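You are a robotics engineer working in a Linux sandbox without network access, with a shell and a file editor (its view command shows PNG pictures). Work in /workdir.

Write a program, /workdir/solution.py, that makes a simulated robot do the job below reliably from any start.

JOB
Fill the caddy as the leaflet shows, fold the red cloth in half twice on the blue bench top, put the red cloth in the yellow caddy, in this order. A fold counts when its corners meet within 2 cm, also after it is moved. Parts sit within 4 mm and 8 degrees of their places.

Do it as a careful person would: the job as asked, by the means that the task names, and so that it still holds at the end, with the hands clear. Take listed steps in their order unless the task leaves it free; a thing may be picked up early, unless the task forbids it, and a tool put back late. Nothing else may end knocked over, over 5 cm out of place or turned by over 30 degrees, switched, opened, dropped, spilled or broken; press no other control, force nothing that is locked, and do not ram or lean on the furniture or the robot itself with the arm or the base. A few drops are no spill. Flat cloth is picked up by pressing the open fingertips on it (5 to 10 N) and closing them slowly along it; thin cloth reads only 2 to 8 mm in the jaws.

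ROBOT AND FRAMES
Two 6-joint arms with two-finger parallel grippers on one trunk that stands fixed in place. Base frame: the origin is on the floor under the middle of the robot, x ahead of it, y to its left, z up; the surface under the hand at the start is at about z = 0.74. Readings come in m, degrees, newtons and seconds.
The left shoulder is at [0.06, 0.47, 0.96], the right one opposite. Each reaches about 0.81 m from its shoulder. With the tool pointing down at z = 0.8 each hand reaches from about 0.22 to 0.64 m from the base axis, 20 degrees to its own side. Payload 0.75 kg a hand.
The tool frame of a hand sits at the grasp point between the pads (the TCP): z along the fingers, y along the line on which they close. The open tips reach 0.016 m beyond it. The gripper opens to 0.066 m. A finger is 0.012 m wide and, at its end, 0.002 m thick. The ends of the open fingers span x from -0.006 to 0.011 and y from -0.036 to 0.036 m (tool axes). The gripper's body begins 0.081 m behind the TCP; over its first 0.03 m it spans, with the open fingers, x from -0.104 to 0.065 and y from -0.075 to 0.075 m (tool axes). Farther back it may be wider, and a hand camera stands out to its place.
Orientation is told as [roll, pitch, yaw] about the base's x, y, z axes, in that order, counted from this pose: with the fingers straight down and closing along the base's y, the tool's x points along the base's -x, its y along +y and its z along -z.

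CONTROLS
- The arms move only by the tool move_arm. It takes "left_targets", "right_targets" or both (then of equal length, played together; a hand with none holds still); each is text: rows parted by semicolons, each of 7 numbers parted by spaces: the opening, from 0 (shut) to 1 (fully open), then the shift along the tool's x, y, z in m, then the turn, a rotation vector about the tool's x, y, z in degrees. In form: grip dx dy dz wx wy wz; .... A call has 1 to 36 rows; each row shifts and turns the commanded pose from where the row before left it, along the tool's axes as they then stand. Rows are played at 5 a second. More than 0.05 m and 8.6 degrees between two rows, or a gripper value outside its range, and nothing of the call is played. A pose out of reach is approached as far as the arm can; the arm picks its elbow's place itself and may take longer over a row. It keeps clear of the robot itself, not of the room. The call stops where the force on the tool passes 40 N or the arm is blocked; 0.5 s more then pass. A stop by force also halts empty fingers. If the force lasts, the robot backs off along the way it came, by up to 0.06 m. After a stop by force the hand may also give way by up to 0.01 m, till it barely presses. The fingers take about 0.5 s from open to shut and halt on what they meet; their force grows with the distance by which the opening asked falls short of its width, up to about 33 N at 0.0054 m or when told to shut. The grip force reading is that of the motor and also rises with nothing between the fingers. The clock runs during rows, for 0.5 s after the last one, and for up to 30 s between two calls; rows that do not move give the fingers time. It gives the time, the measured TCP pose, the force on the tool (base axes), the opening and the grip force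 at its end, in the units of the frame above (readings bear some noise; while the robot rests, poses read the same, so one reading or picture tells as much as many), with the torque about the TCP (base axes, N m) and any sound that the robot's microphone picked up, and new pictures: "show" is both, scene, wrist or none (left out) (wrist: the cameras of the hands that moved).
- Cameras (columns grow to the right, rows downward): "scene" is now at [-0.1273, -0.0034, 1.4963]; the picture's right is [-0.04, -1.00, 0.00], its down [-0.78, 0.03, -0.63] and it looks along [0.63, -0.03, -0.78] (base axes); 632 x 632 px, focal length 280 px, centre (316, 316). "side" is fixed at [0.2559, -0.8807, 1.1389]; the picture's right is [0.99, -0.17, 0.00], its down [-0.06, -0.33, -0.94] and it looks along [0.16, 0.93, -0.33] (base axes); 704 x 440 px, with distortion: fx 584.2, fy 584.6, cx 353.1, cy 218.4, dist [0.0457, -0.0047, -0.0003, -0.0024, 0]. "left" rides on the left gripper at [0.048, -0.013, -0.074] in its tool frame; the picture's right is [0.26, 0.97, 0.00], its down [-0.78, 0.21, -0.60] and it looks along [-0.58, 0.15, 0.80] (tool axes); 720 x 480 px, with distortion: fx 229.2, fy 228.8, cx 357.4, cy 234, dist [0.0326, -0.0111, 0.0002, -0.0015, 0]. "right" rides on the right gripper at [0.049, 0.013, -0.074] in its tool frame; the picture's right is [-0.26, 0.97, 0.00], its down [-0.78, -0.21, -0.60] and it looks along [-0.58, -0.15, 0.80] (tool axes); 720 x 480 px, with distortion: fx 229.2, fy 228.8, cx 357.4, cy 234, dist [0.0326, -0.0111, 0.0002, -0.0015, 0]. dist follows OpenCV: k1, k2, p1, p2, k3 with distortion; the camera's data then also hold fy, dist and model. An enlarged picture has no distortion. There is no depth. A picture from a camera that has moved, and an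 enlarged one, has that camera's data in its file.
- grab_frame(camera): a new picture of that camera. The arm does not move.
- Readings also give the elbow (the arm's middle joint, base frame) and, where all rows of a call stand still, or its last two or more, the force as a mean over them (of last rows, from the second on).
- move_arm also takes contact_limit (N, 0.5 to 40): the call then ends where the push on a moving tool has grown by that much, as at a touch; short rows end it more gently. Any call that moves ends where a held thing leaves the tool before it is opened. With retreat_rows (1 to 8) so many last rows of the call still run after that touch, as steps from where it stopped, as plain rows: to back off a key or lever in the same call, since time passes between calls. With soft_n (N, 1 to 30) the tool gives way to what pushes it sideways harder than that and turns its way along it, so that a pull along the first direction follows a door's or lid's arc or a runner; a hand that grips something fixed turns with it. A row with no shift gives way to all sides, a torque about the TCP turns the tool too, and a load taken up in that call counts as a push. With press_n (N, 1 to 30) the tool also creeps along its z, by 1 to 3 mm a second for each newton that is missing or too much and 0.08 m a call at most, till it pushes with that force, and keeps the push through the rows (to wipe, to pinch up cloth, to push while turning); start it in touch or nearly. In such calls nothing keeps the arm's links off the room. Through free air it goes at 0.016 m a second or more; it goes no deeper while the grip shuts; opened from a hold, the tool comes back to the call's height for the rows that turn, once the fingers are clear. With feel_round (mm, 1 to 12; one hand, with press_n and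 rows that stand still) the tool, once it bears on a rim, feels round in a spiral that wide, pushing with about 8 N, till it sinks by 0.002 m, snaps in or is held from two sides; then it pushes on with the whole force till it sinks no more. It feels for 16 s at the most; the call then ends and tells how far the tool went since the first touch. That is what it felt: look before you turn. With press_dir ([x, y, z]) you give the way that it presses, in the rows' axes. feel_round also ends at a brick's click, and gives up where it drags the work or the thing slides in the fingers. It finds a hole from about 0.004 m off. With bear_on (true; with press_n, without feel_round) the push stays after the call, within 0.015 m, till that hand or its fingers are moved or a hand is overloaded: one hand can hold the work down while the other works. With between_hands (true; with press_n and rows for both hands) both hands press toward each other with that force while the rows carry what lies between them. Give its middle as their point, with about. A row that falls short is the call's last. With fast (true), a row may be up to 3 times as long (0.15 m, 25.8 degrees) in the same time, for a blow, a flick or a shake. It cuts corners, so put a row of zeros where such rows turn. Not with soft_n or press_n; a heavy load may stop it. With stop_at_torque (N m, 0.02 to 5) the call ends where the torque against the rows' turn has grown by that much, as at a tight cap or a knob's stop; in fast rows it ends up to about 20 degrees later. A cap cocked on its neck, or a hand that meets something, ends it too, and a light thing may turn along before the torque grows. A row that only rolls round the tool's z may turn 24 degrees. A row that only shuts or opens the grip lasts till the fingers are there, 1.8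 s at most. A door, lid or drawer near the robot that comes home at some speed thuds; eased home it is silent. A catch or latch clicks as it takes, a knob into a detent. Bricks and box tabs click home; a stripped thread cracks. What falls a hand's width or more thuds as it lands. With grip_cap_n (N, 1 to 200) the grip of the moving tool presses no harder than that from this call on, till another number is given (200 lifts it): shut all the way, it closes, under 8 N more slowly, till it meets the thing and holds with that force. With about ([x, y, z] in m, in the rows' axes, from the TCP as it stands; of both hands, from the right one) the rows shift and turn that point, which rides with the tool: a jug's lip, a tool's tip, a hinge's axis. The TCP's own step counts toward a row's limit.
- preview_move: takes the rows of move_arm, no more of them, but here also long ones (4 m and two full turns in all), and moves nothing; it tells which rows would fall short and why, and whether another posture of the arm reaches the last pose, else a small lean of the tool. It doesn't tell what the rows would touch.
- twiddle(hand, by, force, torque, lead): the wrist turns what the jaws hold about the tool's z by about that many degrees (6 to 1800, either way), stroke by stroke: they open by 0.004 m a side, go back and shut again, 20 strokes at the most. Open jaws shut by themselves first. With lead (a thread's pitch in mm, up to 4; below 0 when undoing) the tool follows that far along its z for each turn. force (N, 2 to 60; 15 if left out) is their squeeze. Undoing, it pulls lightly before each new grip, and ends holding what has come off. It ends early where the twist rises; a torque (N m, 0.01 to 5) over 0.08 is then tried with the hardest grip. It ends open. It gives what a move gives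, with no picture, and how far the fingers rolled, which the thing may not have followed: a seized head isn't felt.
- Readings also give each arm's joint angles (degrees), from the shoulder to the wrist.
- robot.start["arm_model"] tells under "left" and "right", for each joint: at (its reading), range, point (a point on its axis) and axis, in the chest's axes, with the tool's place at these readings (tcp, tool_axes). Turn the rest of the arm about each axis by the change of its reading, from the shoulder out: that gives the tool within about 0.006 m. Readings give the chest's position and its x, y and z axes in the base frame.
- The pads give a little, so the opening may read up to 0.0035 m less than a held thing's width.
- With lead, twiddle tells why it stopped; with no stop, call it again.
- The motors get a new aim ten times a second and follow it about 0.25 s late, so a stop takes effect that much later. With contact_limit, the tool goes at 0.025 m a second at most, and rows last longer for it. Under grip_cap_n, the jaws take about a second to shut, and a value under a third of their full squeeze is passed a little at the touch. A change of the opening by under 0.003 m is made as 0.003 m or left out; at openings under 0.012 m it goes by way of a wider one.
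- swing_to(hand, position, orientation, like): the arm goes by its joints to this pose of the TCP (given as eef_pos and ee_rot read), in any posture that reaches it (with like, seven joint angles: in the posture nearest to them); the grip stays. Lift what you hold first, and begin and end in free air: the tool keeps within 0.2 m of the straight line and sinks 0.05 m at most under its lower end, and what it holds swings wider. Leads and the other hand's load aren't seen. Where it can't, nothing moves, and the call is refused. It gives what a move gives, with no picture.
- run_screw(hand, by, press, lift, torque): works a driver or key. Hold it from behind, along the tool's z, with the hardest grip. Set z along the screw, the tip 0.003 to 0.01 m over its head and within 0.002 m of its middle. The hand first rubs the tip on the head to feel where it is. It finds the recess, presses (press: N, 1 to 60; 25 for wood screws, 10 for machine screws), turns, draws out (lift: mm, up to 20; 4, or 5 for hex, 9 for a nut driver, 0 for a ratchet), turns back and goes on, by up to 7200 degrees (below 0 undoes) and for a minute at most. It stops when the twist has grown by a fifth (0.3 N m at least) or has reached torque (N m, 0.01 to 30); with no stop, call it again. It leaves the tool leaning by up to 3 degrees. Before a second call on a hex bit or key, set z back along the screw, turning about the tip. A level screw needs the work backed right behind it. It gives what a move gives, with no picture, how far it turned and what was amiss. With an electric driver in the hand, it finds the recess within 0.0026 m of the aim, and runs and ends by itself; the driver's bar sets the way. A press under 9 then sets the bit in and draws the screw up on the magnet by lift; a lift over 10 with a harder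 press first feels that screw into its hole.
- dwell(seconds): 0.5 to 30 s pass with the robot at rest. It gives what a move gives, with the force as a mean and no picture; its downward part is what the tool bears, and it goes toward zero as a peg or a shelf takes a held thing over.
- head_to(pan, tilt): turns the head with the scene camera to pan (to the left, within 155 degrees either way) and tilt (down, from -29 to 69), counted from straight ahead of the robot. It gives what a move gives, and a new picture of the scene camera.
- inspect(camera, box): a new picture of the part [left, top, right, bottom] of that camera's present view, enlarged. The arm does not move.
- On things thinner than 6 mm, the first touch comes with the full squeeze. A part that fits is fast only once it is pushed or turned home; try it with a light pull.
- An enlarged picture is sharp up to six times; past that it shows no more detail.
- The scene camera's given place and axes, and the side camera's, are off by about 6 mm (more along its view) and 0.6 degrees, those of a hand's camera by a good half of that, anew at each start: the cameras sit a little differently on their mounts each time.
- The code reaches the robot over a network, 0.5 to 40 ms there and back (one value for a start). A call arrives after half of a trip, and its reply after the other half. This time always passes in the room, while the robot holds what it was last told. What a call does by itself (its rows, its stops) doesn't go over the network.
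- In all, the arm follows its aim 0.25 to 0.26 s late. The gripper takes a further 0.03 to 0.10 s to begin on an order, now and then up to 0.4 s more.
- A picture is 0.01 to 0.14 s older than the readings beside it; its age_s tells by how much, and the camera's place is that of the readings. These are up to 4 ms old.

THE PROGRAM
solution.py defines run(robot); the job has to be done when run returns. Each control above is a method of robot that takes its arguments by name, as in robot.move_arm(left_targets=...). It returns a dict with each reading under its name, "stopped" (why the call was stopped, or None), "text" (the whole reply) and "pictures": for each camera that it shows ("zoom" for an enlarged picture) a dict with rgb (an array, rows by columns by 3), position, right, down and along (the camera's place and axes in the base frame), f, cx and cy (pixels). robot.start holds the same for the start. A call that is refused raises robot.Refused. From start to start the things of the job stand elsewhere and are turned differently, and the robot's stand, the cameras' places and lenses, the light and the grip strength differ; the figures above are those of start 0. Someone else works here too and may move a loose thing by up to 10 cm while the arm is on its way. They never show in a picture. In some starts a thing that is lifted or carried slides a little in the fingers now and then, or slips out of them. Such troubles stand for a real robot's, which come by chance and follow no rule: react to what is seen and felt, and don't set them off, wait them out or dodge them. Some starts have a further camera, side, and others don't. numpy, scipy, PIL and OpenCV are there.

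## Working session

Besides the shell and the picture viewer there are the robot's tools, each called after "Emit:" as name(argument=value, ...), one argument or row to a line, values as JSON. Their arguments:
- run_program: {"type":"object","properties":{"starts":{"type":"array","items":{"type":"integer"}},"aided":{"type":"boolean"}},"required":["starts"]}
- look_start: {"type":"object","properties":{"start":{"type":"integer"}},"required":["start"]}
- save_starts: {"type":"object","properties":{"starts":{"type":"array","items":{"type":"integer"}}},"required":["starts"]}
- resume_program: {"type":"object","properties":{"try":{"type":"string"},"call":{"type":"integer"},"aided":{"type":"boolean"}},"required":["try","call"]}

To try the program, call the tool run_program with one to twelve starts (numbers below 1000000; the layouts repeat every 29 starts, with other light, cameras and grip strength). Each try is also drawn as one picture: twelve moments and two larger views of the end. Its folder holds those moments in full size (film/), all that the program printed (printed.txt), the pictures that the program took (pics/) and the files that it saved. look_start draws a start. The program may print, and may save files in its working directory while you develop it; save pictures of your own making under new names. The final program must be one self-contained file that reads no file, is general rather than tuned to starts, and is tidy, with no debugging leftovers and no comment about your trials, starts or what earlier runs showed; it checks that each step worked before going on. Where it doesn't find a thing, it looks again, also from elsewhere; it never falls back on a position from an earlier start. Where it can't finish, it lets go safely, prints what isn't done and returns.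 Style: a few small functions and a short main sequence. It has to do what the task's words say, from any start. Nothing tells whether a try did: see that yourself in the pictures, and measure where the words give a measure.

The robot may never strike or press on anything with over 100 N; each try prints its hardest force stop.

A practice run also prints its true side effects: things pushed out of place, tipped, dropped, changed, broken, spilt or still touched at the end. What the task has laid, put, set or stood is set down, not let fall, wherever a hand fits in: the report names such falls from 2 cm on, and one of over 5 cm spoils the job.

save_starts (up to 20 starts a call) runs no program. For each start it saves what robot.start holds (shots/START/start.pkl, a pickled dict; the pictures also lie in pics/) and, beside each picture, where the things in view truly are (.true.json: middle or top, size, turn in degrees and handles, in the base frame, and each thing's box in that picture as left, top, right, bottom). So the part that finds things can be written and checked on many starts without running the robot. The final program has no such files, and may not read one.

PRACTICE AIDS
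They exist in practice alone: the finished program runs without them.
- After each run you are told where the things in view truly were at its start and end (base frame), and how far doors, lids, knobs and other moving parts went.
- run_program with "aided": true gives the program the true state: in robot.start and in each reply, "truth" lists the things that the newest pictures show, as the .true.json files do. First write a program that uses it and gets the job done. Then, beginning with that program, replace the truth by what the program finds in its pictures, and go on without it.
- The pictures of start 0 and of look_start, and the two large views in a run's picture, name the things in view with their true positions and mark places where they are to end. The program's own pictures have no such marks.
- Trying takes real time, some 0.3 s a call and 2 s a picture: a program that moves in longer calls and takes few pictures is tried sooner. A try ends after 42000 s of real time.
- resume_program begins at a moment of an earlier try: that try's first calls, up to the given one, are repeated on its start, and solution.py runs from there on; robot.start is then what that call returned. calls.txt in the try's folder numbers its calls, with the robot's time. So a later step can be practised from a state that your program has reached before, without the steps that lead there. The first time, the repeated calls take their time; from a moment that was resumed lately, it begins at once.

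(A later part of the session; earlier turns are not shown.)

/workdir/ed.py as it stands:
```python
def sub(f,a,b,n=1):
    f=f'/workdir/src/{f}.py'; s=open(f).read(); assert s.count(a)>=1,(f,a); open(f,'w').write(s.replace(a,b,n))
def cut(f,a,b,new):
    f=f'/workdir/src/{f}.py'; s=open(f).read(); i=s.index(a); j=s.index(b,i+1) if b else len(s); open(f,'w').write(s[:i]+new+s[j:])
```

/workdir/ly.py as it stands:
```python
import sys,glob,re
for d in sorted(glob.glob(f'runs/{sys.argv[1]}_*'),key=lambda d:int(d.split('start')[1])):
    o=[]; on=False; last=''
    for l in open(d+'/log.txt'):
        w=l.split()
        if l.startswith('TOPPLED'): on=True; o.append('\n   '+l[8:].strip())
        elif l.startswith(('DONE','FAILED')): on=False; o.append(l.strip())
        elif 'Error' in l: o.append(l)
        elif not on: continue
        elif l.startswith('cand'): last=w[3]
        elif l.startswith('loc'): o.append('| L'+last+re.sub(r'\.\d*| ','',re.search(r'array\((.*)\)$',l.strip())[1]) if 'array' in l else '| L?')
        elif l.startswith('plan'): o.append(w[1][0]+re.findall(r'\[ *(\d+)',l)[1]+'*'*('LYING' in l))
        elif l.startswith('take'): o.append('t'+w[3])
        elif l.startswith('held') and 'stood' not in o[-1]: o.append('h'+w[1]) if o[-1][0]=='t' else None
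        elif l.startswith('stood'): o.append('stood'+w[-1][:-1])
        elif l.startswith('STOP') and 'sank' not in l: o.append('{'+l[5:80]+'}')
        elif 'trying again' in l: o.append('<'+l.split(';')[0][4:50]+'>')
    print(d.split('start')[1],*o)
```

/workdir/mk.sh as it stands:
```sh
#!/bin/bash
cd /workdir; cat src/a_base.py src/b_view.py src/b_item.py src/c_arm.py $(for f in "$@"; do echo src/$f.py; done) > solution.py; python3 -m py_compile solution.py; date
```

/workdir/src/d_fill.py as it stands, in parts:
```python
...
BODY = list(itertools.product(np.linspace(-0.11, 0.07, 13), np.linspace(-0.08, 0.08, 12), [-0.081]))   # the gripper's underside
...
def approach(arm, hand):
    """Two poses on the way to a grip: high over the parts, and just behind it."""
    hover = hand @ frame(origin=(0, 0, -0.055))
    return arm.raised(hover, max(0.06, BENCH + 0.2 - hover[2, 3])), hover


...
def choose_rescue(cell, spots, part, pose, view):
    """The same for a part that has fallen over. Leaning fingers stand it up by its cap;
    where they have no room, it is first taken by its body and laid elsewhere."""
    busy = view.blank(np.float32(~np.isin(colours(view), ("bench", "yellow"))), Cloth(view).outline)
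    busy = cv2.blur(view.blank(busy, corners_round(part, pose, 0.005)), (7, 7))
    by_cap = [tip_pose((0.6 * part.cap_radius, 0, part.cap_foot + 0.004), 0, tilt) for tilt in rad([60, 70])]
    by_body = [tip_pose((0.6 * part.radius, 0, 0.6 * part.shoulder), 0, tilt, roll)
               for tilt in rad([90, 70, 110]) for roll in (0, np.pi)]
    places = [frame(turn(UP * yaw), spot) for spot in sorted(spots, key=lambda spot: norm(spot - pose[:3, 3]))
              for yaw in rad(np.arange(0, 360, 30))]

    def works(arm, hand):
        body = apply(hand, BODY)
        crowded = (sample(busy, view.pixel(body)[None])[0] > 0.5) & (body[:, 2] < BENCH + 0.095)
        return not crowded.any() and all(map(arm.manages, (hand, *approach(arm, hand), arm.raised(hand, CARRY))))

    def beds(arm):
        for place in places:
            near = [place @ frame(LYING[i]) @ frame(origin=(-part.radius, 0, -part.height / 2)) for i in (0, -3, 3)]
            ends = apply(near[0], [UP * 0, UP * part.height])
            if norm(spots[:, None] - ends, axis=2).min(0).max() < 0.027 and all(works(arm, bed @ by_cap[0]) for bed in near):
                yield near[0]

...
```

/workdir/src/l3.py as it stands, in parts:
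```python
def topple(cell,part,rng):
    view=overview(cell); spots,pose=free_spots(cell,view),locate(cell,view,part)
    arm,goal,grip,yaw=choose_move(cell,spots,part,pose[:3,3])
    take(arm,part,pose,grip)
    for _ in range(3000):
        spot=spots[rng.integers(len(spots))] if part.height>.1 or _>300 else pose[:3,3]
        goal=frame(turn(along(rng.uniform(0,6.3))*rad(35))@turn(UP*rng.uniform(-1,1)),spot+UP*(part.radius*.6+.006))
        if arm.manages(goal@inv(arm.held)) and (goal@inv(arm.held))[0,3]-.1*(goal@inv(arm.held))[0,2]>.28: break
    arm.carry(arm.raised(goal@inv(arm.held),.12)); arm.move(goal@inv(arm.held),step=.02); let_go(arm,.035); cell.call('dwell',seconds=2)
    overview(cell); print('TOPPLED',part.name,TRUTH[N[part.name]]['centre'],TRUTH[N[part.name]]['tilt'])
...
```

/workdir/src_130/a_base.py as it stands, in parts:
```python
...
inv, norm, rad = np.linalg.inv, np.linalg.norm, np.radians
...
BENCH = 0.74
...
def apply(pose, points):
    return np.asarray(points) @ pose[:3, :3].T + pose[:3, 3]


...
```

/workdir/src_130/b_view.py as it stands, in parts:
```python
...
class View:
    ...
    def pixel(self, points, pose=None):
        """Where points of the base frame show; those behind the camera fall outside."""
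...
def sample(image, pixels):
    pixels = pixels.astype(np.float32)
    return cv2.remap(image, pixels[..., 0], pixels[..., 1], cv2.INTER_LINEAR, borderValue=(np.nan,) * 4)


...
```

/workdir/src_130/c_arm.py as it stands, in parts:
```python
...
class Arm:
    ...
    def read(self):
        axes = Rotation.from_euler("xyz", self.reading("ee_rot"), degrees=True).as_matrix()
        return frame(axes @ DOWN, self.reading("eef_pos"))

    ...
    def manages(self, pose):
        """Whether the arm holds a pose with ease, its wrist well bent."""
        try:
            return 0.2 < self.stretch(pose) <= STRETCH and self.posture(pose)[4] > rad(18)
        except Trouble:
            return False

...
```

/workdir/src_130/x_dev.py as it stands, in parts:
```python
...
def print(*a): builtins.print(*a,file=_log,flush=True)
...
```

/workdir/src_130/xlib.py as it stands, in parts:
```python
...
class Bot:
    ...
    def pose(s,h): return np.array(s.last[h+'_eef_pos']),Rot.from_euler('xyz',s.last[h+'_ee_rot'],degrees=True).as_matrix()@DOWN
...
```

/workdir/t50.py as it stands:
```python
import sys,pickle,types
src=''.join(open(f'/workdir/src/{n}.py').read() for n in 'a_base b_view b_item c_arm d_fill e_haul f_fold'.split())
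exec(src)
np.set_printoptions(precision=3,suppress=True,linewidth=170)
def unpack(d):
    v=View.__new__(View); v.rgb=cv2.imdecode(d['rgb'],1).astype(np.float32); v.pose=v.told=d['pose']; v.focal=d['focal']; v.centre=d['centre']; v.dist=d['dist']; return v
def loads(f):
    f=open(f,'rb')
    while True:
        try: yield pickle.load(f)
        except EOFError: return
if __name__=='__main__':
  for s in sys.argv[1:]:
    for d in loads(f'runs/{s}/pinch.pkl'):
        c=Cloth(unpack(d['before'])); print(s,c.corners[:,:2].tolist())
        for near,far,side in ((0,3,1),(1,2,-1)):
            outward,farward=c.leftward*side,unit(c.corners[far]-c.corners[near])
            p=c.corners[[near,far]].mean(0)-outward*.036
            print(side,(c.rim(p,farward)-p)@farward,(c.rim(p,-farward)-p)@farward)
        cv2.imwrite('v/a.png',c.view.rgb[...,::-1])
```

```bash
cd /workdir && python3 - <<'E'
s=open('t67.py').read()
s=s.replace("ims=[]","""ims=[]
i=src.index('def choose_rescue'); j=src.index('def take')
exec(src[i:j].replace("        if works(arm, pose @ grip):","        h=pose@grip; b=apply(h,BODY); print(arm.side,grip[:3,3],round(np.degrees(np.arccos(-grip[2,2]))),((sample(busy, view.pixel(b)[None])[0] > 0.5) & (b[:, 2] < BENCH + 0.095)).sum(),[int(arm.manages(x)) for x in (h,*approach(arm,h))],len(list(beds(arm))))\\n        if works(arm, pose @ grip):"))""",1)
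open('t68.py','w').write(s)
E
python3 t68.py 2:green 7:red | grep -v '^left.*\[0, '
```

```text
right [-0.005  0.     0.084] 60 41 [1, 1, 1] 0
right [-0.006  0.     0.082] 70 27 [1, 1, 1] 0
left [-0.006  0.     0.082] 70 27 [1, 1, 0] 0
right [-0.005  0.     0.038] 90 0 [1, 1, 1] 0
right [-0.005 -0.     0.033] 90 0 [1, 1, 1] 0
right [-0.004  0.     0.044] 70 7 [1, 1, 1] 0
right [-0.004 -0.     0.028] 110 17 [1, 1, 1] 0
right [-0.005  0.     0.033] 110 9 [1, 1, 1] 0
right [-0.005  0.     0.039] 70 3 [1, 1, 1] 0
2:green no arm can pick up the fallen green 2.4
right [-0.005  0.     0.084] 60 4 [1, 1, 1] 0
left [-0.005  0.     0.084] 60 4 [1, 0, 1] 0
right [-0.006  0.     0.082] 70 1 [1, 1, 1] 0
right [-0.005  0.     0.038] 90 0 [1, 1, 1] 0
right [-0.005 -0.     0.033] 90 0 [1, 1, 1] 0
right [-0.004  0.     0.044] 70 0 [1, 1, 1] 0
right [-0.004 -0.     0.028] 110 14 [1, 1, 1] 0
right [-0.005  0.     0.033] 110 8 [1, 1, 1] 0
right [-0.005  0.     0.039] 70 0 [1, 1, 1] 0
7:red no arm can pick up the fallen red 2.2
```

View /workdir/v/a.png

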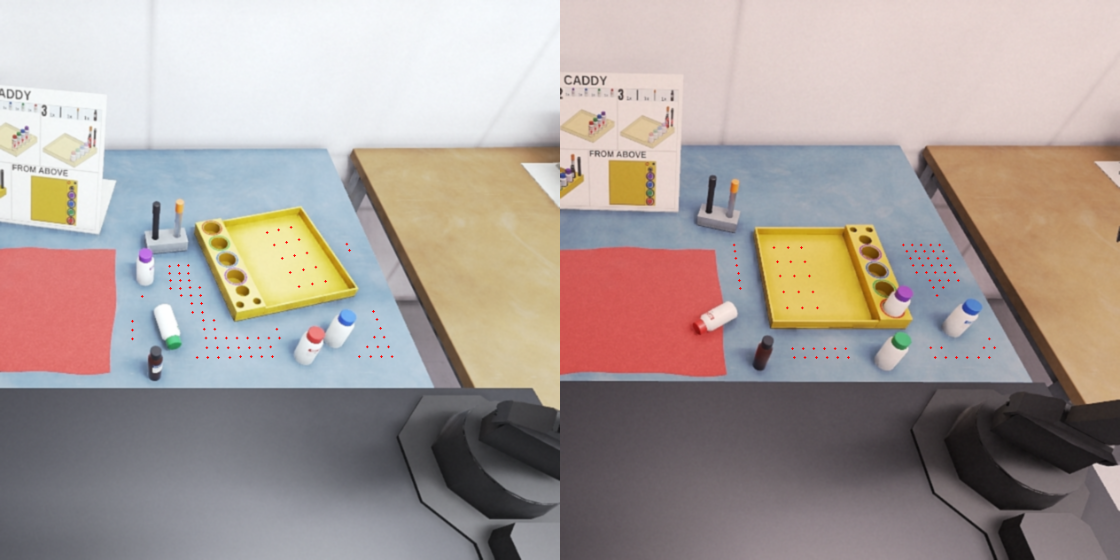

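```bash
cd /workdir && python3 - <<'E'
from ed import *
sub('d_fill','all(works(arm, bed @ by_cap[0]) for bed in near)','all(works(arm, bed @ by_cap[1]) for bed in near)')
sub('d_fill','for i in (0, -3, 3)]','for i in (0, -2, 2)]')
sub('d_fill','for yaw in rad(np.arange(0, 360, 30))]\n\n    def works','for yaw in rad(np.arange(0, 360, 15))]\n\n    def works')
E
python3 t68.py 2:green 7:red | grep -v '^left.*\[0, '
```

```text
right [-0.005  0.     0.084] 60 41 [1, 1, 1] 14
right [-0.006  0.     0.082] 70 27 [1, 1, 1] 14
left [-0.006  0.     0.082] 70 27 [1, 1, 0] 0
right [-0.005  0.     0.038] 90 0 [1, 1, 1] 14
2:green right [ 0.483 -0.1    0.758] 90 [  55.   43.   83.   -0.   54. -138.] [  44.   50.   68.   -0.   62. -136.] 2.1
right [-0.005  0.     0.084] 60 4 [1, 1, 1] 14
left [-0.005  0.     0.084] 60 4 [1, 0, 1] 0
right [-0.006  0.     0.082] 70 1 [1, 1, 1] 14
right [-0.005  0.     0.038] 90 0 [1, 1, 1] 14
7:red right [ 0.386 -0.255  0.763] 90 [ 49.  37.  94.  -0.  49. -71.] [ 29.  32. 104.   0.  44.  44.] 1.7
```

```bash
cd /workdir && ./mk.sh d_fill e_haul f_fold x_dev x_dev2 g_main l1 l3
```

```text
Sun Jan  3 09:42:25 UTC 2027
```

Emit:
run_program(
  starts=[0,1,2,3,5,6,7,8,9,10,11,12],
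  aided=true,
)

```text
start 0: the program ran to its end; ended at 33 s after 27 calls; force stops 0; side effects: none; picture: runs/131_start0/film.png
truly, at the start (base frame, m): red capped bottle middle [0.466, -0.406, 0.782], turned 95.0 degrees; green capped bottle middle [0.276, -0.023, 0.782], turned 20.0 degrees; blue capped bottle middle [0.278, -0.134, 0.782], turned -75.0 degrees; purple capped bottle middle [0.255, -0.233, 0.782], turned -173.0 degrees; small spirit bottle middle [0.432, -0.023, 0.785], turned -126.0 degrees; thermometer case middle [0.602, 0.0, 0.807], turned -98.0 degrees; black labelling marker middle [0.609, 0.048, 0.807], turned -98.0 degrees; red cloth middle [0.384, 0.258, 0.741], its own corners [[0.206, 0.435, 0.741], [0.256, 0.056, 0.742], [0.553, 0.086, 0.741], [0.503, 0.464, 0.741]], 100% lying open; blue bench top top [0.56, 0.105, 0.74], turned -90.0 degrees; yellow caddy top [0.455, -0.172, 0.745], turned -90.0 degrees; yellow caddy middle [0.455, -0.2, 0.757], turned -90.0 degrees; pen stand middle [0.606, 0.024, 0.755], turned -98.0 degrees
truly, at the end (base frame, m): red capped bottle middle [0.466, -0.406, 0.782], turned 95.0 degrees; green capped bottle middle [0.276, -0.023, 0.782], turned 20.0 degrees; blue capped bottle middle [0.278, -0.134, 0.782], turned -75.0 degrees; purple capped bottle middle [0.255, -0.233, 0.782], turned -173.0 degrees; small spirit bottle middle [0.432, -0.023, 0.785], turned -126.0 degrees; thermometer case middle [0.602, 0.0, 0.807], turned -98.0 degrees; black labelling marker middle [0.609, 0.048, 0.807], turned -98.0 degrees; red cloth middle [0.384, 0.258, 0.741], its own corners [[0.206, 0.435, 0.741], [0.256, 0.056, 0.742], [0.553, 0.086, 0.741], [0.503, 0.464,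 0.741]], 100% lying open; blue bench top top [0.56, 0.105, 0.74], turned -90.0 degrees; yellow caddy top [0.455, -0.172, 0.745], turned -90.0 degrees; blue cool pack middle [0.31, -0.905, 0.748], turned -6.0 degrees

start 1: the program ran to its end; ended at 33 s after 27 calls; force stops 0; side effects: none; picture: runs/131_start1/film.png
truly, at the start (base frame, m): red capped bottle middle [0.308, -0.314, 0.782], turned -110.0 degrees; green capped bottle middle [0.263, -0.097, 0.782], turned -115.0 degrees; blue capped bottle middle [0.271, -0.213, 0.782], turned -103.0 degrees; purple capped bottle middle [0.295, -0.425, 0.782], turned 11.0 degrees; small spirit bottle middle [0.258, -0.034, 0.785], turned 154.0 degrees; thermometer case middle [0.597, 0.004, 0.807], turned -104.0 degrees; black labelling marker middle [0.609, 0.05, 0.807], turned -104.0 degrees; red cloth middle [0.398, 0.266, 0.741], its own corners [[0.214, 0.437, 0.741], [0.277, 0.059, 0.742], [0.573, 0.1, 0.741], [0.51, 0.477, 0.741]], 100% lying open; blue bench top top [0.56, 0.105, 0.74], turned -90.0 degrees; yellow caddy top [0.537, -0.219, 0.745], turned -163.0 degrees; yellow caddy middle [0.51, -0.227, 0.757], turned -163.0 degrees; pen stand middle [0.603, 0.027, 0.755], turned -104.0 degrees
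truly, at the end (base frame, m): red capped bottle middle [0.308, -0.314, 0.782], turned -110.0 degrees; green capped bottle middle [0.263, -0.097, 0.782], turned -115.0 degrees; blue capped bottle middle [0.271, -0.213, 0.782], turned -103.0 degrees; purple capped bottle middle [0.295, -0.425, 0.782], turned 11.0 degrees; small spirit bottle middle [0.258, -0.034, 0.785], turned 154.0 degrees; thermometer case middle [0.597, 0.004, 0.807], turned -104.0 degrees; black labelling marker middle [0.609, 0.05, 0.807], turned -104.0 degrees; red cloth middle [0.398, 0.266, 0.741], its own corners [[0.214, 0.437, 0.741], [0.277, 0.059, 0.742], [0.573, 0.1, 0.741], [0.51, 0.477, 0.741]], 100% lying open; blue bench top top [0.56, 0.105, 0.74], turned -90.0 degrees; yellow caddy top [0.537, -0.219, 0.745], turned -163.0 degrees; blue cool pack middle [0.31, -0.905, 0.748], turned -6.0 degrees

start 2: the program ran to its end; ended at 32 s after 27 calls; force stops 0; side effects: none; picture: runs/131_start2/film.png
truly, at the start (base frame, m): red capped bottle middle [0.282, -0.304, 0.782], turned -56.0 degrees; green capped bottle middle [0.397, -0.052, 0.782], turned 5.0 degrees; blue capped bottle middle [0.316, -0.368, 0.782], turned 23.0 degrees; purple capped bottle middle [0.464, -0.014, 0.782], turned 4.0 degrees; small spirit bottle middle [0.246, -0.028, 0.785], turned -48.0 degrees; thermometer case middle [0.563, -0.085, 0.807], turned -83.0 degrees; black labelling marker middle [0.558, -0.037, 0.807], turned -83.0 degrees; red cloth middle [0.399, 0.239, 0.741], its own corners [[0.241, 0.434, 0.741], [0.25, 0.052, 0.742], [0.549, 0.05, 0.741], [0.539, 0.432, 0.741]], 100% lying open; blue bench top top [0.56, 0.105, 0.74], turned -90.0 degrees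; yellow caddy top [0.516, -0.311, 0.745], turned 104.0 degrees; yellow caddy middle [0.509, -0.284, 0.757], turned 104.0 degrees; pen stand middle [0.561, -0.061, 0.755], turned -83.0 degrees; leaflet middle [0.725, 0.28, 0.873], turned -100.0 degrees
truly, at the end (base frame, m): red capped bottle middle [0.282, -0.304, 0.782], turned -56.0 degrees; green capped bottle middle [0.397, -0.052, 0.782], turned 5.0 degrees; blue capped bottle middle [0.316, -0.368, 0.782], turned 23.0 degrees; purple capped bottle middle [0.464, -0.014, 0.782], turned 4.0 degrees; small spirit bottle middle [0.246, -0.028, 0.785], turned -48.0 degrees; thermometer case middle [0.563, -0.085, 0.807], turned -83.0 degrees; black labelling marker middle [0.558, -0.037, 0.807], turned -83.0 degrees; red cloth middle [0.399, 0.239, 0.741], its own corners [[0.241, 0.434, 0.741], [0.25, 0.052, 0.742], [0.549, 0.05, 0.741], [0.539, 0.432, 0.741]], 100% lying open; blue bench top top [0.56, 0.105, 0.74], turned -90.0 degrees; yellow caddy top [0.516, -0.311, 0.745], turned 104.0 degrees; blue cool pack middle [0.31, -0.905, 0.748], turned -6.0 degrees

start 3: the program ran to its end; ended at 31 s after 27 calls; force stops 0; side effects: none; picture: runs/131_start3/film.png
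truly, at the start (base frame, m): red capped bottle middle [0.372, -0.017, 0.782], turned 168.0 degrees; green capped bottle middle [0.303, -0.345, 0.782], turned -119.0 degrees; blue capped bottle middle [0.289, -0.28, 0.782], turned -164.0 degrees; purple capped bottle middle [0.263, -0.203, 0.782], turned 40.0 degrees; small spirit bottle middle [0.327, -0.192, 0.785], turned 102.0 degrees; thermometer case middle [0.637, 0.043, 0.807], turned -56.0 degrees; black labelling marker middle [0.61, 0.083, 0.807], turned -56.0 degrees; red cloth middle [0.385, 0.236, 0.741], its own corners [[0.221, 0.427, 0.741], [0.241, 0.045, 0.742], [0.539, 0.051, 0.741], [0.52, 0.432, 0.741]], 100% lying open; blue bench top top [0.56, 0.105, 0.74], turned -90.0 degrees; yellow caddy top [0.55, -0.272, 0.745], turned 125.0 degrees; yellow caddy middle [0.534, -0.249, 0.757], turned 125.0 degrees
truly, at the end (base frame, m): red capped bottle middle [0.372, -0.017, 0.782], turned 168.0 degrees; green capped bottle middle [0.303, -0.345, 0.782], turned -119.0 degrees; blue capped bottle middle [0.289, -0.28, 0.782], turned -164.0 degrees; purple capped bottle middle [0.263, -0.203, 0.782], turned 40.0 degrees; small spirit bottle middle [0.327, -0.192, 0.785], turned 102.0 degrees; thermometer case middle [0.637, 0.043, 0.807], turned -56.0 degrees; black labelling marker middle [0.61, 0.083, 0.807], turned -56.0 degrees; red cloth middle [0.385, 0.236, 0.741], its own corners [[0.221, 0.427, 0.741], [0.241, 0.045, 0.742], [0.539, 0.051, 0.741], [0.52, 0.432, 0.741]], 100% lying open; blue bench top top [0.56, 0.105, 0.74], turned -90.0 degrees; yellow caddy top [0.55, -0.272, 0.745], turned 125.0 degrees; blue cool pack middle [0.31, -0.905, 0.748], turned -6.0 degrees

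start 5: the program ran to its end; ended at 33 s after 27 calls; force stops 0; side effects: none; picture: runs/131_start5/film.png
truly, at the start (base frame, m): red capped bottle middle [0.425, -0.064, 0.782], turned -15.0 degrees; green capped bottle middle [0.255, -0.274, 0.782], turned 129.0 degrees; blue capped bottle middle [0.324, -0.402, 0.782], turned 24.0 degrees; purple capped bottle middle [0.341, -0.031, 0.782], turned 10.0 degrees; small spirit bottle middle [0.258, -0.141, 0.785], turned -146.0 degrees; thermometer case middle [0.545, -0.059, 0.807], turned -55.0 degrees; black labelling marker middle [0.518, -0.02, 0.807], turned -55.0 degrees; red cloth middle [0.401, 0.272, 0.741], its own corners [[0.262, 0.482, 0.741], [0.234, 0.1, 0.742], [0.531, 0.069, 0.741], [0.559, 0.45, 0.741]], 100% lying open; blue bench top top [0.56, 0.105, 0.74], turned -90.0 degrees; yellow caddy top [0.507, -0.285, 0.745], turned 81.0 degrees; yellow caddy middle [0.511, -0.257, 0.757], turned 81.0 degrees; pen stand middle [0.531, -0.039, 0.755], turned -55.0 degrees
truly, at the end (base frame, m): red capped bottle middle [0.425, -0.064, 0.782], turned -15.0 degrees; green capped bottle middle [0.255, -0.274, 0.782], turned 129.0 degrees; blue capped bottle middle [0.324, -0.402, 0.782], turned 24.0 degrees; purple capped bottle middle [0.341, -0.031, 0.782], turned 10.0 degrees; small spirit bottle middle [0.258, -0.141, 0.785], turned -146.0 degrees; thermometer case middle [0.545, -0.059, 0.807], turned -55.0 degrees; black labelling marker middle [0.518, -0.02, 0.807], turned -55.0 degrees; red cloth middle [0.401, 0.272, 0.741], its own corners [[0.262, 0.482, 0.741], [0.234, 0.1, 0.742], [0.531, 0.069, 0.741], [0.559, 0.45, 0.741]], 100% lying open;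 blue bench top top [0.56, 0.105, 0.74], turned -90.0 degrees; yellow caddy top [0.507, -0.285, 0.745], turned 81.0 degrees; blue cool pack middle [0.31, -0.905, 0.748], turned -6.0 degrees

start 6: the program ran to its end; ended at 32 s after 27 calls; force stops 0; side effects: none; picture: runs/131_start6/film.png
truly, at the start (base frame, m): red capped bottle middle [0.347, -0.332, 0.782], turned 48.0 degrees; green capped bottle middle [0.399, -0.254, 0.782], turned -22.0 degrees; blue capped bottle middle [0.354, -0.482, 0.782], turned -89.0 degrees; purple capped bottle middle [0.318, -0.593, 0.782], turned -29.0 degrees; small spirit bottle middle [0.311, -0.209, 0.785], turned -120.0 degrees; thermometer case middle [0.661, -0.174, 0.807], turned -106.0 degrees; black labelling marker middle [0.674, -0.128, 0.807], turned -106.0 degrees; red cloth middle [0.455, 0.02, 0.741], its own corners [[0.285, 0.205, 0.741], [0.318, -0.176, 0.742], [0.616, -0.159, 0.741], [0.583, 0.221, 0.741]], 100% lying open; blue bench top top [0.61, -0.095, 0.74], turned -90.0 degrees; yellow caddy top [0.574, -0.518, 0.745], turned 119.0 degrees; yellow caddy middle [0.56, -0.494, 0.757], turned 119.0 degrees; pen stand middle [0.667, -0.151, 0.755], turned -106.0 degrees
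truly, at the end (base frame, m): red capped bottle middle [0.347, -0.332, 0.782], turned 48.0 degrees; green capped bottle middle [0.399, -0.254, 0.782], turned -22.0 degrees; blue capped bottle middle [0.354, -0.482, 0.782], turned -89.0 degrees; purple capped bottle middle [0.318, -0.593, 0.782], turned -29.0 degrees; small spirit bottle middle [0.311, -0.209, 0.785], turned -120.0 degrees; thermometer case middle [0.661, -0.174, 0.807], turned -106.0 degrees; black labelling marker middle [0.674, -0.128, 0.807], turned -106.0 degrees; red cloth middle [0.455, 0.02, 0.741], its own corners [[0.285, 0.205, 0.741], [0.318, -0.176, 0.742], [0.616, -0.159, 0.741], [0.583, 0.221, 0.741]], 100% lying open; blue bench top top [0.61, -0.095, 0.74], turned -90.0 degrees; yellow caddy top [0.574, -0.518, 0.745], turned 119.0 degrees

start 7: the program ran to its end; ended at 32 s after 27 calls; force stops 0; side effects: none; picture: runs/131_start7/film.png
truly, at the start (base frame, m): red capped bottle middle [0.364, -0.163, 0.782], turned 6.0 degrees; green capped bottle middle [0.26, -0.416, 0.782], turned 12.0 degrees; blue capped bottle middle [0.33, -0.567, 0.782], turned -50.0 degrees; purple capped bottle middle [0.254, -0.259, 0.782], turned 51.0 degrees; small spirit bottle middle [0.254, -0.187, 0.785], turned 55.0 degrees; thermometer case middle [0.611, -0.166, 0.807], turned -107.0 degrees; black labelling marker middle [0.625, -0.12, 0.807], turned -107.0 degrees; red cloth middle [0.384, 0.06, 0.741], its own corners [[0.226, 0.256, 0.741], [0.234, -0.127, 0.742], [0.533, -0.13, 0.741], [0.525, 0.252, 0.741]], 100% lying open; blue bench top top [0.56, -0.045, 0.74], turned -90.0 degrees; yellow caddy top [0.455, -0.322, 0.745], turned -90.0 degrees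; yellow caddy middle [0.455, -0.35, 0.757], turned -90.0 degrees; pen stand middle [0.618, -0.143, 0.755], turned -107.0 degrees
truly, at the end (base frame, m): red capped bottle middle [0.364, -0.163, 0.782], turned 6.0 degrees; green capped bottle middle [0.26, -0.416, 0.782], turned 12.0 degrees; blue capped bottle middle [0.33, -0.567, 0.782], turned -50.0 degrees; purple capped bottle middle [0.254, -0.259, 0.782], turned 51.0 degrees; small spirit bottle middle [0.254, -0.187, 0.785], turned 55.0 degrees; thermometer case middle [0.611, -0.166, 0.807], turned -107.0 degrees; black labelling marker middle [0.625, -0.12, 0.807], turned -107.0 degrees; red cloth middle [0.384, 0.06, 0.741], its own corners [[0.226, 0.256, 0.741], [0.234, -0.127, 0.742], [0.533, -0.13, 0.741], [0.525, 0.252, 0.741]], 100% lying open; blue bench top top [0.56, -0.045, 0.74], turned -90.0 degrees; yellow caddy top [0.455, -0.322, 0.745], turned -90.0 degrees; yellow caddy middle [0.455, -0.35, 0.757], turned -90.0 degrees

start 8: the program ran to its end; ended at 34 s after 27 calls; force stops 0; side effects: none; picture: runs/131_start8/film.png
truly, at the start (base frame, m): red capped bottle middle [0.301, -0.214, 0.782], turned -134.0 degrees; green capped bottle middle [0.348, 0.022, 0.782], turned -23.0 degrees; blue capped bottle middle [0.331, -0.366, 0.782], turned 43.0 degrees; purple capped bottle middle [0.292, -0.295, 0.782], turned -166.0 degrees; small spirit bottle middle [0.321, -0.09, 0.785], turned 96.0 degrees; thermometer case middle [0.649, 0.074, 0.807], turned -92.0 degrees; black labelling marker middle [0.65, 0.122, 0.807], turned -92.0 degrees; red cloth middle [0.459, 0.298, 0.741], its own corners [[0.291, 0.485, 0.741], [0.32, 0.103, 0.742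], [0.618, 0.117, 0.741], [0.589, 0.498, 0.741]], 100% lying open; blue bench top top [0.61, 0.155, 0.74], turned -90.0 degrees; yellow caddy top [0.575, -0.189, 0.745], turned -130.0 degrees; pen stand middle [0.65, 0.098, 0.755], turned -92.0 degrees; yellow caddy middle [0.557, -0.21, 0.757], turned -130.0 degrees
truly, at the end (base frame, m): red capped bottle middle [0.301, -0.214, 0.782], turned -134.0 degrees; green capped bottle middle [0.348, 0.022, 0.782], turned -23.0 degrees; blue capped bottle middle [0.331, -0.366, 0.782], turned 43.0 degrees; purple capped bottle middle [0.292, -0.295, 0.782], turned -166.0 degrees; small spirit bottle middle [0.321, -0.09, 0.785], turned 96.0 degrees; thermometer case middle [0.649, 0.074, 0.807], turned -92.0 degrees; black labelling marker middle [0.65, 0.122, 0.807], turned -92.0 degrees; red cloth middle [0.459, 0.298, 0.741], its own corners [[0.291, 0.485, 0.741], [0.32, 0.103, 0.742], [0.618, 0.117, 0.741], [0.589, 0.498, 0.741]], 100% lying open; blue bench top top [0.61, 0.155, 0.74], turned -90.0 degrees; yellow caddy top [0.575, -0.189, 0.745], turned -130.0 degrees; blue cool pack middle [0.36, -0.855, 0.748], turned -6.0 degrees

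start 9: the program ran to its end; ended at 33 s after 27 calls; force stops 0; side effects: none; picture: runs/131_start9/film.png
truly, at the start (base frame, m): red capped bottle middle [0.308, -0.341, 0.782], turned 22.0 degrees; green capped bottle middle [0.327, -0.114, 0.782], turned 60.0 degrees; blue capped bottle middle [0.295, -0.469, 0.782], turned -121.0 degrees; purple capped bottle middle [0.396, -0.117, 0.782], turned -16.0 degrees; small spirit bottle middle [0.231, -0.137, 0.785], turned 102.0 degrees; thermometer case middle [0.635, -0.163, 0.807], turned -106.0 degrees; black labelling marker middle [0.648, -0.116, 0.807], turned -106.0 degrees; red cloth middle [0.41, 0.104, 0.741], its own corners [[0.246, 0.295, 0.741], [0.266, -0.088, 0.742], [0.565, -0.081, 0.741], [0.545, 0.301, 0.741]], 100% lying open; blue bench top top [0.56, 0.005, 0.74], turned -90.0 degrees; yellow caddy top [0.524, -0.359, 0.745], turned 179.0 degrees; yellow caddy middle [0.496, -0.358, 0.757], turned 179.0 degrees
truly, at the end (base frame, m): red capped bottle middle [0.308, -0.341, 0.782], turned 22.0 degrees; green capped bottle middle [0.327, -0.114, 0.782], turned 60.0 degrees; blue capped bottle middle [0.295, -0.469, 0.782], turned -121.0 degrees; purple capped bottle middle [0.396, -0.117, 0.782], turned -16.0 degrees; small spirit bottle middle [0.231, -0.137, 0.785], turned 102.0 degrees; thermometer case middle [0.635, -0.163, 0.807], turned -106.0 degrees; black labelling marker middle [0.648, -0.116, 0.807], turned -106.0 degrees; red cloth middle [0.41, 0.104, 0.741], its own corners [[0.246, 0.295, 0.741], [0.266, -0.088, 0.742], [0.565, -0.081, 0.741], [0.545, 0.301, 0.741]], 100% lying open; blue bench top top [0.56, 0.005, 0.74], turned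 -90.0 degrees; yellow caddy top [0.524, -0.359, 0.745], turned 179.0 degrees

start 10: the program ran to its end; ended at 33 s after 27 calls; force stops 0; side effects: none; picture: runs/131_start10/film.png
truly, at the start (base frame, m): red capped bottle middle [0.289, -0.432, 0.782], turned -123.0 degrees; green capped bottle middle [0.248, -0.049, 0.782], turned 91.0 degrees; blue capped bottle middle [0.25, -0.113, 0.782], turned 57.0 degrees; purple capped bottle middle [0.268, -0.302, 0.782], turned 114.0 degrees; small spirit bottle middle [0.303, -0.028, 0.785], turned 63.0 degrees; thermometer case middle [0.599, -0.004, 0.807], turned -94.0 degrees; black labelling marker middle [0.602, 0.044, 0.807], turned -94.0 degrees; red cloth middle [0.41, 0.204, 0.741], its own corners [[0.246, 0.395, 0.741], [0.266, 0.012, 0.742], [0.565, 0.019, 0.741], [0.545, 0.401, 0.741]], 100% lying open; blue bench top top [0.56, 0.105, 0.74], turned -90.0 degrees; yellow caddy top [0.455, -0.172, 0.745], turned -90.0 degrees; yellow caddy middle [0.455, -0.2, 0.757], turned -90.0 degrees; pen stand middle [0.601, 0.02, 0.755], turned -94.0 degrees
truly, at the end (base frame, m): red capped bottle middle [0.289, -0.432, 0.782], turned -123.0 degrees; green capped bottle middle [0.248, -0.049, 0.782], turned 91.0 degrees; blue capped bottle middle [0.25, -0.113, 0.782], turned 57.0 degrees; purple capped bottle middle [0.268, -0.302, 0.782], turned 114.0 degrees; small spirit bottle middle [0.303, -0.028, 0.785], turned 63.0 degrees; thermometer case middle [0.599, -0.004, 0.807], turned -94.0 degrees; black labelling marker middle [0.602, 0.044, 0.807], turned -94.0 degrees; red cloth middle [0.41, 0.204, 0.741], its own corners [[0.246, 0.395, 0.741], [0.266,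 0.012, 0.742], [0.565, 0.019, 0.741], [0.545, 0.401, 0.741]], 100% lying open; blue bench top top [0.56, 0.105, 0.74], turned -90.0 degrees; yellow caddy top [0.455, -0.172, 0.745], turned -90.0 degrees; blue cool pack middle [0.31, -0.905, 0.748], turned -6.0 degrees

start 11: the program ran to its end; ended at 33 s after 27 calls; force stops 0; side effects: none; picture: runs/131_start11/film.png
truly, at the start (base frame, m): red capped bottle middle [0.441, -0.057, 0.782], turned 107.0 degrees; green capped bottle middle [0.527, -0.088, 0.782], turned 82.0 degrees; blue capped bottle middle [0.259, -0.264, 0.782], turned -56.0 degrees; purple capped bottle middle [0.278, -0.095, 0.782], turned -170.0 degrees; small spirit bottle middle [0.366, -0.072, 0.785], turned -2.0 degrees; thermometer case middle [0.599, -0.008, 0.807], turned -98.0 degrees; black labelling marker middle [0.605, 0.039, 0.807], turned -98.0 degrees; red cloth middle [0.384, 0.208, 0.741], its own corners [[0.218, 0.397, 0.741], [0.242, 0.015, 0.742], [0.54, 0.025, 0.741], [0.517, 0.406, 0.741]], 100% lying open; blue bench top top [0.56, 0.105, 0.74], turned -90.0 degrees; yellow caddy top [0.481, -0.325, 0.745], turned 110.0 degrees; yellow caddy middle [0.471, -0.299, 0.757], turned 110.0 degrees; pen stand middle [0.602, 0.015, 0.755], turned -98.0 degrees
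truly, at the end (base frame, m): red capped bottle middle [0.441, -0.057, 0.782], turned 107.0 degrees; green capped bottle middle [0.527, -0.088, 0.782], turned 82.0 degrees; blue capped bottle middle [0.259, -0.264, 0.782], turned -56.0 degrees; purple capped bottle middle [0.278, -0.095, 0.782], turned -170.0 degrees; small spirit bottle middle [0.366, -0.072, 0.785], turned -2.0 degrees; thermometer case middle [0.599, -0.008, 0.807], turned -98.0 degrees; black labelling marker middle [0.605, 0.039, 0.807], turned -98.0 degrees; red cloth middle [0.384, 0.208, 0.741], its own corners [[0.218, 0.397, 0.741], [0.242, 0.015, 0.742], [0.54, 0.025, 0.741], [0.517, 0.406, 0.741]], 100% lying open; blue bench top top [0.56, 0.105, 0.74], turned -90.0 degrees; yellow caddy top [0.481, -0.325, 0.745], turned 110.0 degrees; blue cool pack middle [0.31, -0.905, 0.748], turned -6.0 degrees

start 12: the program ran to its end; ended at 32 s after 27 calls; force stops 0; side effects: none; picture: runs/131_start12/film.png
truly, at the start (base frame, m): red capped bottle middle [0.269, -0.446, 0.782], turned -63.0 degrees; green capped bottle middle [0.274, -0.356, 0.782], turned -107.0 degrees; blue capped bottle middle [0.263, -0.554, 0.782], turned -49.0 degrees; purple capped bottle middle [0.42, -0.227, 0.782], turned 9.0 degrees; small spirit bottle middle [0.35, -0.222, 0.785], turned 122.0 degrees; thermometer case middle [0.643, -0.229, 0.807], turned -94.0 degrees; black labelling marker middle [0.646, -0.181, 0.807], turned -94.0 degrees; red cloth middle [0.415, 0.072, 0.741], its own corners [[0.259, 0.269, 0.741], [0.263, -0.113, 0.742], [0.562, -0.119, 0.741], [0.558, 0.263, 0.741]], 100% lying open; blue bench top top [0.56, -0.095, 0.74], turned -90.0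 degrees; yellow caddy top [0.467, -0.477, 0.745], turned 75.0 degrees; yellow caddy middle [0.474, -0.45, 0.757], turned 75.0 degrees; leaflet middle [0.682, 0.089, 0.873], turned -89.0 degrees; pen stand middle [0.645, -0.205, 0.755], turned -94.0 degrees
truly, at the end (base frame, m): red capped bottle middle [0.269, -0.446, 0.782], turned -63.0 degrees; green capped bottle middle [0.274, -0.356, 0.782], turned -107.0 degrees; blue capped bottle middle [0.263, -0.554, 0.782], turned -49.0 degrees; purple capped bottle middle [0.42, -0.227, 0.782], turned 9.0 degrees; small spirit bottle middle [0.35, -0.222, 0.785], turned 122.0 degrees; thermometer case middle [0.643, -0.229, 0.807], turned -94.0 degrees; black labelling marker middle [0.646, -0.181, 0.807], turned -94.0 degrees; red cloth middle [0.415, 0.072, 0.741], its own corners [[0.259, 0.269, 0.741], [0.263, -0.113, 0.742], [0.562, -0.119, 0.741], [0.558, 0.263, 0.741]], 100% lying open; blue bench top top [0.56, -0.095, 0.74], turned -90.0 degrees; yellow caddy top [0.467, -0.477, 0.745], turned 75.0 degrees; yellow caddy middle [0.474, -0.45, 0.757], turned 75.0 degrees
```

```bash
cd /workdir && tail -4 runs/131_start0/log.txt; sed -i 's/locate(cell,view,part)/locate(cell,view,part,[])/' src/l3.py; ./mk.sh d_fill e_haul f_fold x_dev x_dev2 g_main l1 l3; python3 -m pyflakes solution.py 2>&1 | head
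```

```text
    view=overview(cell); spots,pose=free_spots(cell,view),locate(cell,view,part)
                                                          ~~~~~~^^^^^^^^^^^^^^^^
TypeError: locate() missing 1 required positional argument: 'tried'

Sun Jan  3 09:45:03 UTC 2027
python3.13: No module named pyflakes
```

Emit:
run_program(
  starts=[0,1],
  aided=true,
)

```text
start 0: the program ran to its end; ended at 429 s after 380 calls; force stops 0; side effects: none; picture: runs/132_start0/film.png
truly, at the start (base frame, m): red capped bottle middle [0.466, -0.406, 0.782], turned 95.0 degrees; green capped bottle middle [0.276, -0.023, 0.782], turned 20.0 degrees; blue capped bottle middle [0.278, -0.134, 0.782], turned -75.0 degrees; purple capped bottle middle [0.255, -0.233, 0.782], turned -173.0 degrees; small spirit bottle middle [0.432, -0.023, 0.785], turned -126.0 degrees; thermometer case middle [0.602, 0.0, 0.807], turned -98.0 degrees; black labelling marker middle [0.609, 0.048, 0.807], turned -98.0 degrees; red cloth middle [0.384, 0.258, 0.741], its own corners [[0.206, 0.435, 0.741], [0.256, 0.056, 0.742], [0.553, 0.086, 0.741], [0.503, 0.464, 0.741]], 100% lying open; blue bench top top [0.56, 0.105, 0.74], turned -90.0 degrees; yellow caddy top [0.455, -0.172, 0.745], turned -90.0 degrees; yellow caddy middle [0.455, -0.2, 0.757], turned -90.0 degrees; pen stand middle [0.606, 0.024, 0.755], turned -98.0 degrees
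truly, at the end (base frame, m): red capped bottle middle [0.466, -0.406, 0.782], turned 95.0 degrees; green capped bottle middle [0.276, -0.023, 0.782], turned 20.0 degrees; blue capped bottle middle [0.278, -0.134, 0.782], turned -75.0 degrees; purple capped bottle middle [0.497, -0.299, 0.787], turned -170.0 degrees; small spirit bottle middle [0.534, -0.3, 0.79], turned 63.0 degrees; thermometer case middle [0.602, 0.0, 0.807], turned -98.0 degrees; black labelling marker middle [0.609, 0.048, 0.807], turned -98.0 degrees; red cloth middle [0.384, 0.258, 0.741], its own corners [[0.206, 0.435, 0.741], [0.256, 0.056, 0.742], [0.553, 0.086, 0.741], [0.503, 0.464, 0.741]], 100% lying open; blue bench top top [0.56, 0.105, 0.74], turned -90.0 degrees; yellow caddy top [0.455, -0.172, 0.745], turned -90.0 degrees; blue cool pack middle [0.31, -0.905, 0.748], turned -6.0 degrees

start 1: the program ran to its end; ended at 439 s after 369 calls; force stops 0; side effects: none; picture: runs/132_start1/film.png
truly, at the start (base frame, m): red capped bottle middle [0.308, -0.314, 0.782], turned -110.0 degrees; green capped bottle middle [0.263, -0.097, 0.782], turned -115.0 degrees; blue capped bottle middle [0.271, -0.213, 0.782], turned -103.0 degrees; purple capped bottle middle [0.295, -0.425, 0.782], turned 11.0 degrees; small spirit bottle middle [0.258, -0.034, 0.785], turned 154.0 degrees; thermometer case middle [0.597, 0.004, 0.807], turned -104.0 degrees; black labelling marker middle [0.609, 0.05, 0.807], turned -104.0 degrees; red cloth middle [0.398, 0.266, 0.741], its own corners [[0.214, 0.437, 0.741], [0.277, 0.059, 0.742], [0.573, 0.1, 0.741], [0.51, 0.477, 0.741]], 100% lying open; blue bench top top [0.56, 0.105, 0.74], turned -90.0 degrees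; yellow caddy top [0.537, -0.219, 0.745], turned -163.0 degrees; yellow caddy middle [0.51, -0.227, 0.757], turned -163.0 degrees; pen stand middle [0.603, 0.027, 0.755], turned -104.0 degrees
truly, at the end (base frame, m): red capped bottle middle [0.268, -0.286, 0.782], turned -96.0 degrees; green capped bottle middle [0.263, -0.097, 0.782], turned -115.0 degrees; blue capped bottle middle [0.413, -0.252, 0.787], turned -47.0 degrees; purple capped bottle middle [0.295, -0.425, 0.782], turned 11.0 degrees; small spirit bottle middle [0.258, -0.034, 0.785], turned 154.0 degrees; thermometer case middle [0.464, -0.356, 0.807], turned -166.0 degrees; black labelling marker middle [0.609, 0.05, 0.807], turned -105.0 degrees; red cloth middle [0.398, 0.266, 0.741], its own corners [[0.214, 0.437, 0.741], [0.277, 0.059, 0.742], [0.573, 0.1, 0.741], [0.51, 0.477, 0.741]], 100% lying open; blue bench top top [0.56, 0.105, 0.74], turned -90.0 degrees; yellow caddy top [0.537, -0.219, 0.745], turned -163.0 degrees; blue cool pack middle [0.31, -0.905, 0.748], turned -6.0 degrees
```

```bash
cd /workdir && python3 ly.py 132 | cut -c1-600
```

```text
0 
   purple [0.291, -0.264, 0.758] 90 | L0.86[-2,1,1]),0,90 r90* t0.8 h90 stood90 | L0.93[1,1,-2]),-1,90 r70* t0.8 h1 stood1 | L0.96[2,2,-2]),-132,0 r0 t0.99 h0 DONE purple 
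   spirit [0.382, 0.014, 0.753] 90 | L0.82[-2,3,1]),-180,90 <rm can pick up the fallen spirit> | L0.84[-1,-3,1]),-180,90 r90* t0.67 h90 stood90 | L0.66[-1,2,-2]),180,90 r70* t0.63 h1 stood0 | L0.78[-0,3,-0]),37,0 r0 t0.82 h0 DONE spirit
1 
   blue [0.329, -0.215, 0.758] 90 | L0.87[-1,2,1]),180,90 r90* t0.82 h90 stood90 | L0.81[1,1,1]),177,90 r60* t0.65 h3 stood1 | L0.9[2,0,-1]),107,0 r0 t0.98 h1 DONE blue 
   thermometer [0.288, -0.338, 0.748] 89 | L0.67[-0,1,0]),180,89 r90* t0.77 h90 stood89 | L0.8[-7,4,0]),171,89 r70* t0.76 h1 stood7 | L0.71[-4,1,0]),1,90 r60* t0.75 h1 stood2 | L0.92[-4,3,4]),-86,0 r0 t0.9 h0 DONE thermometer
```

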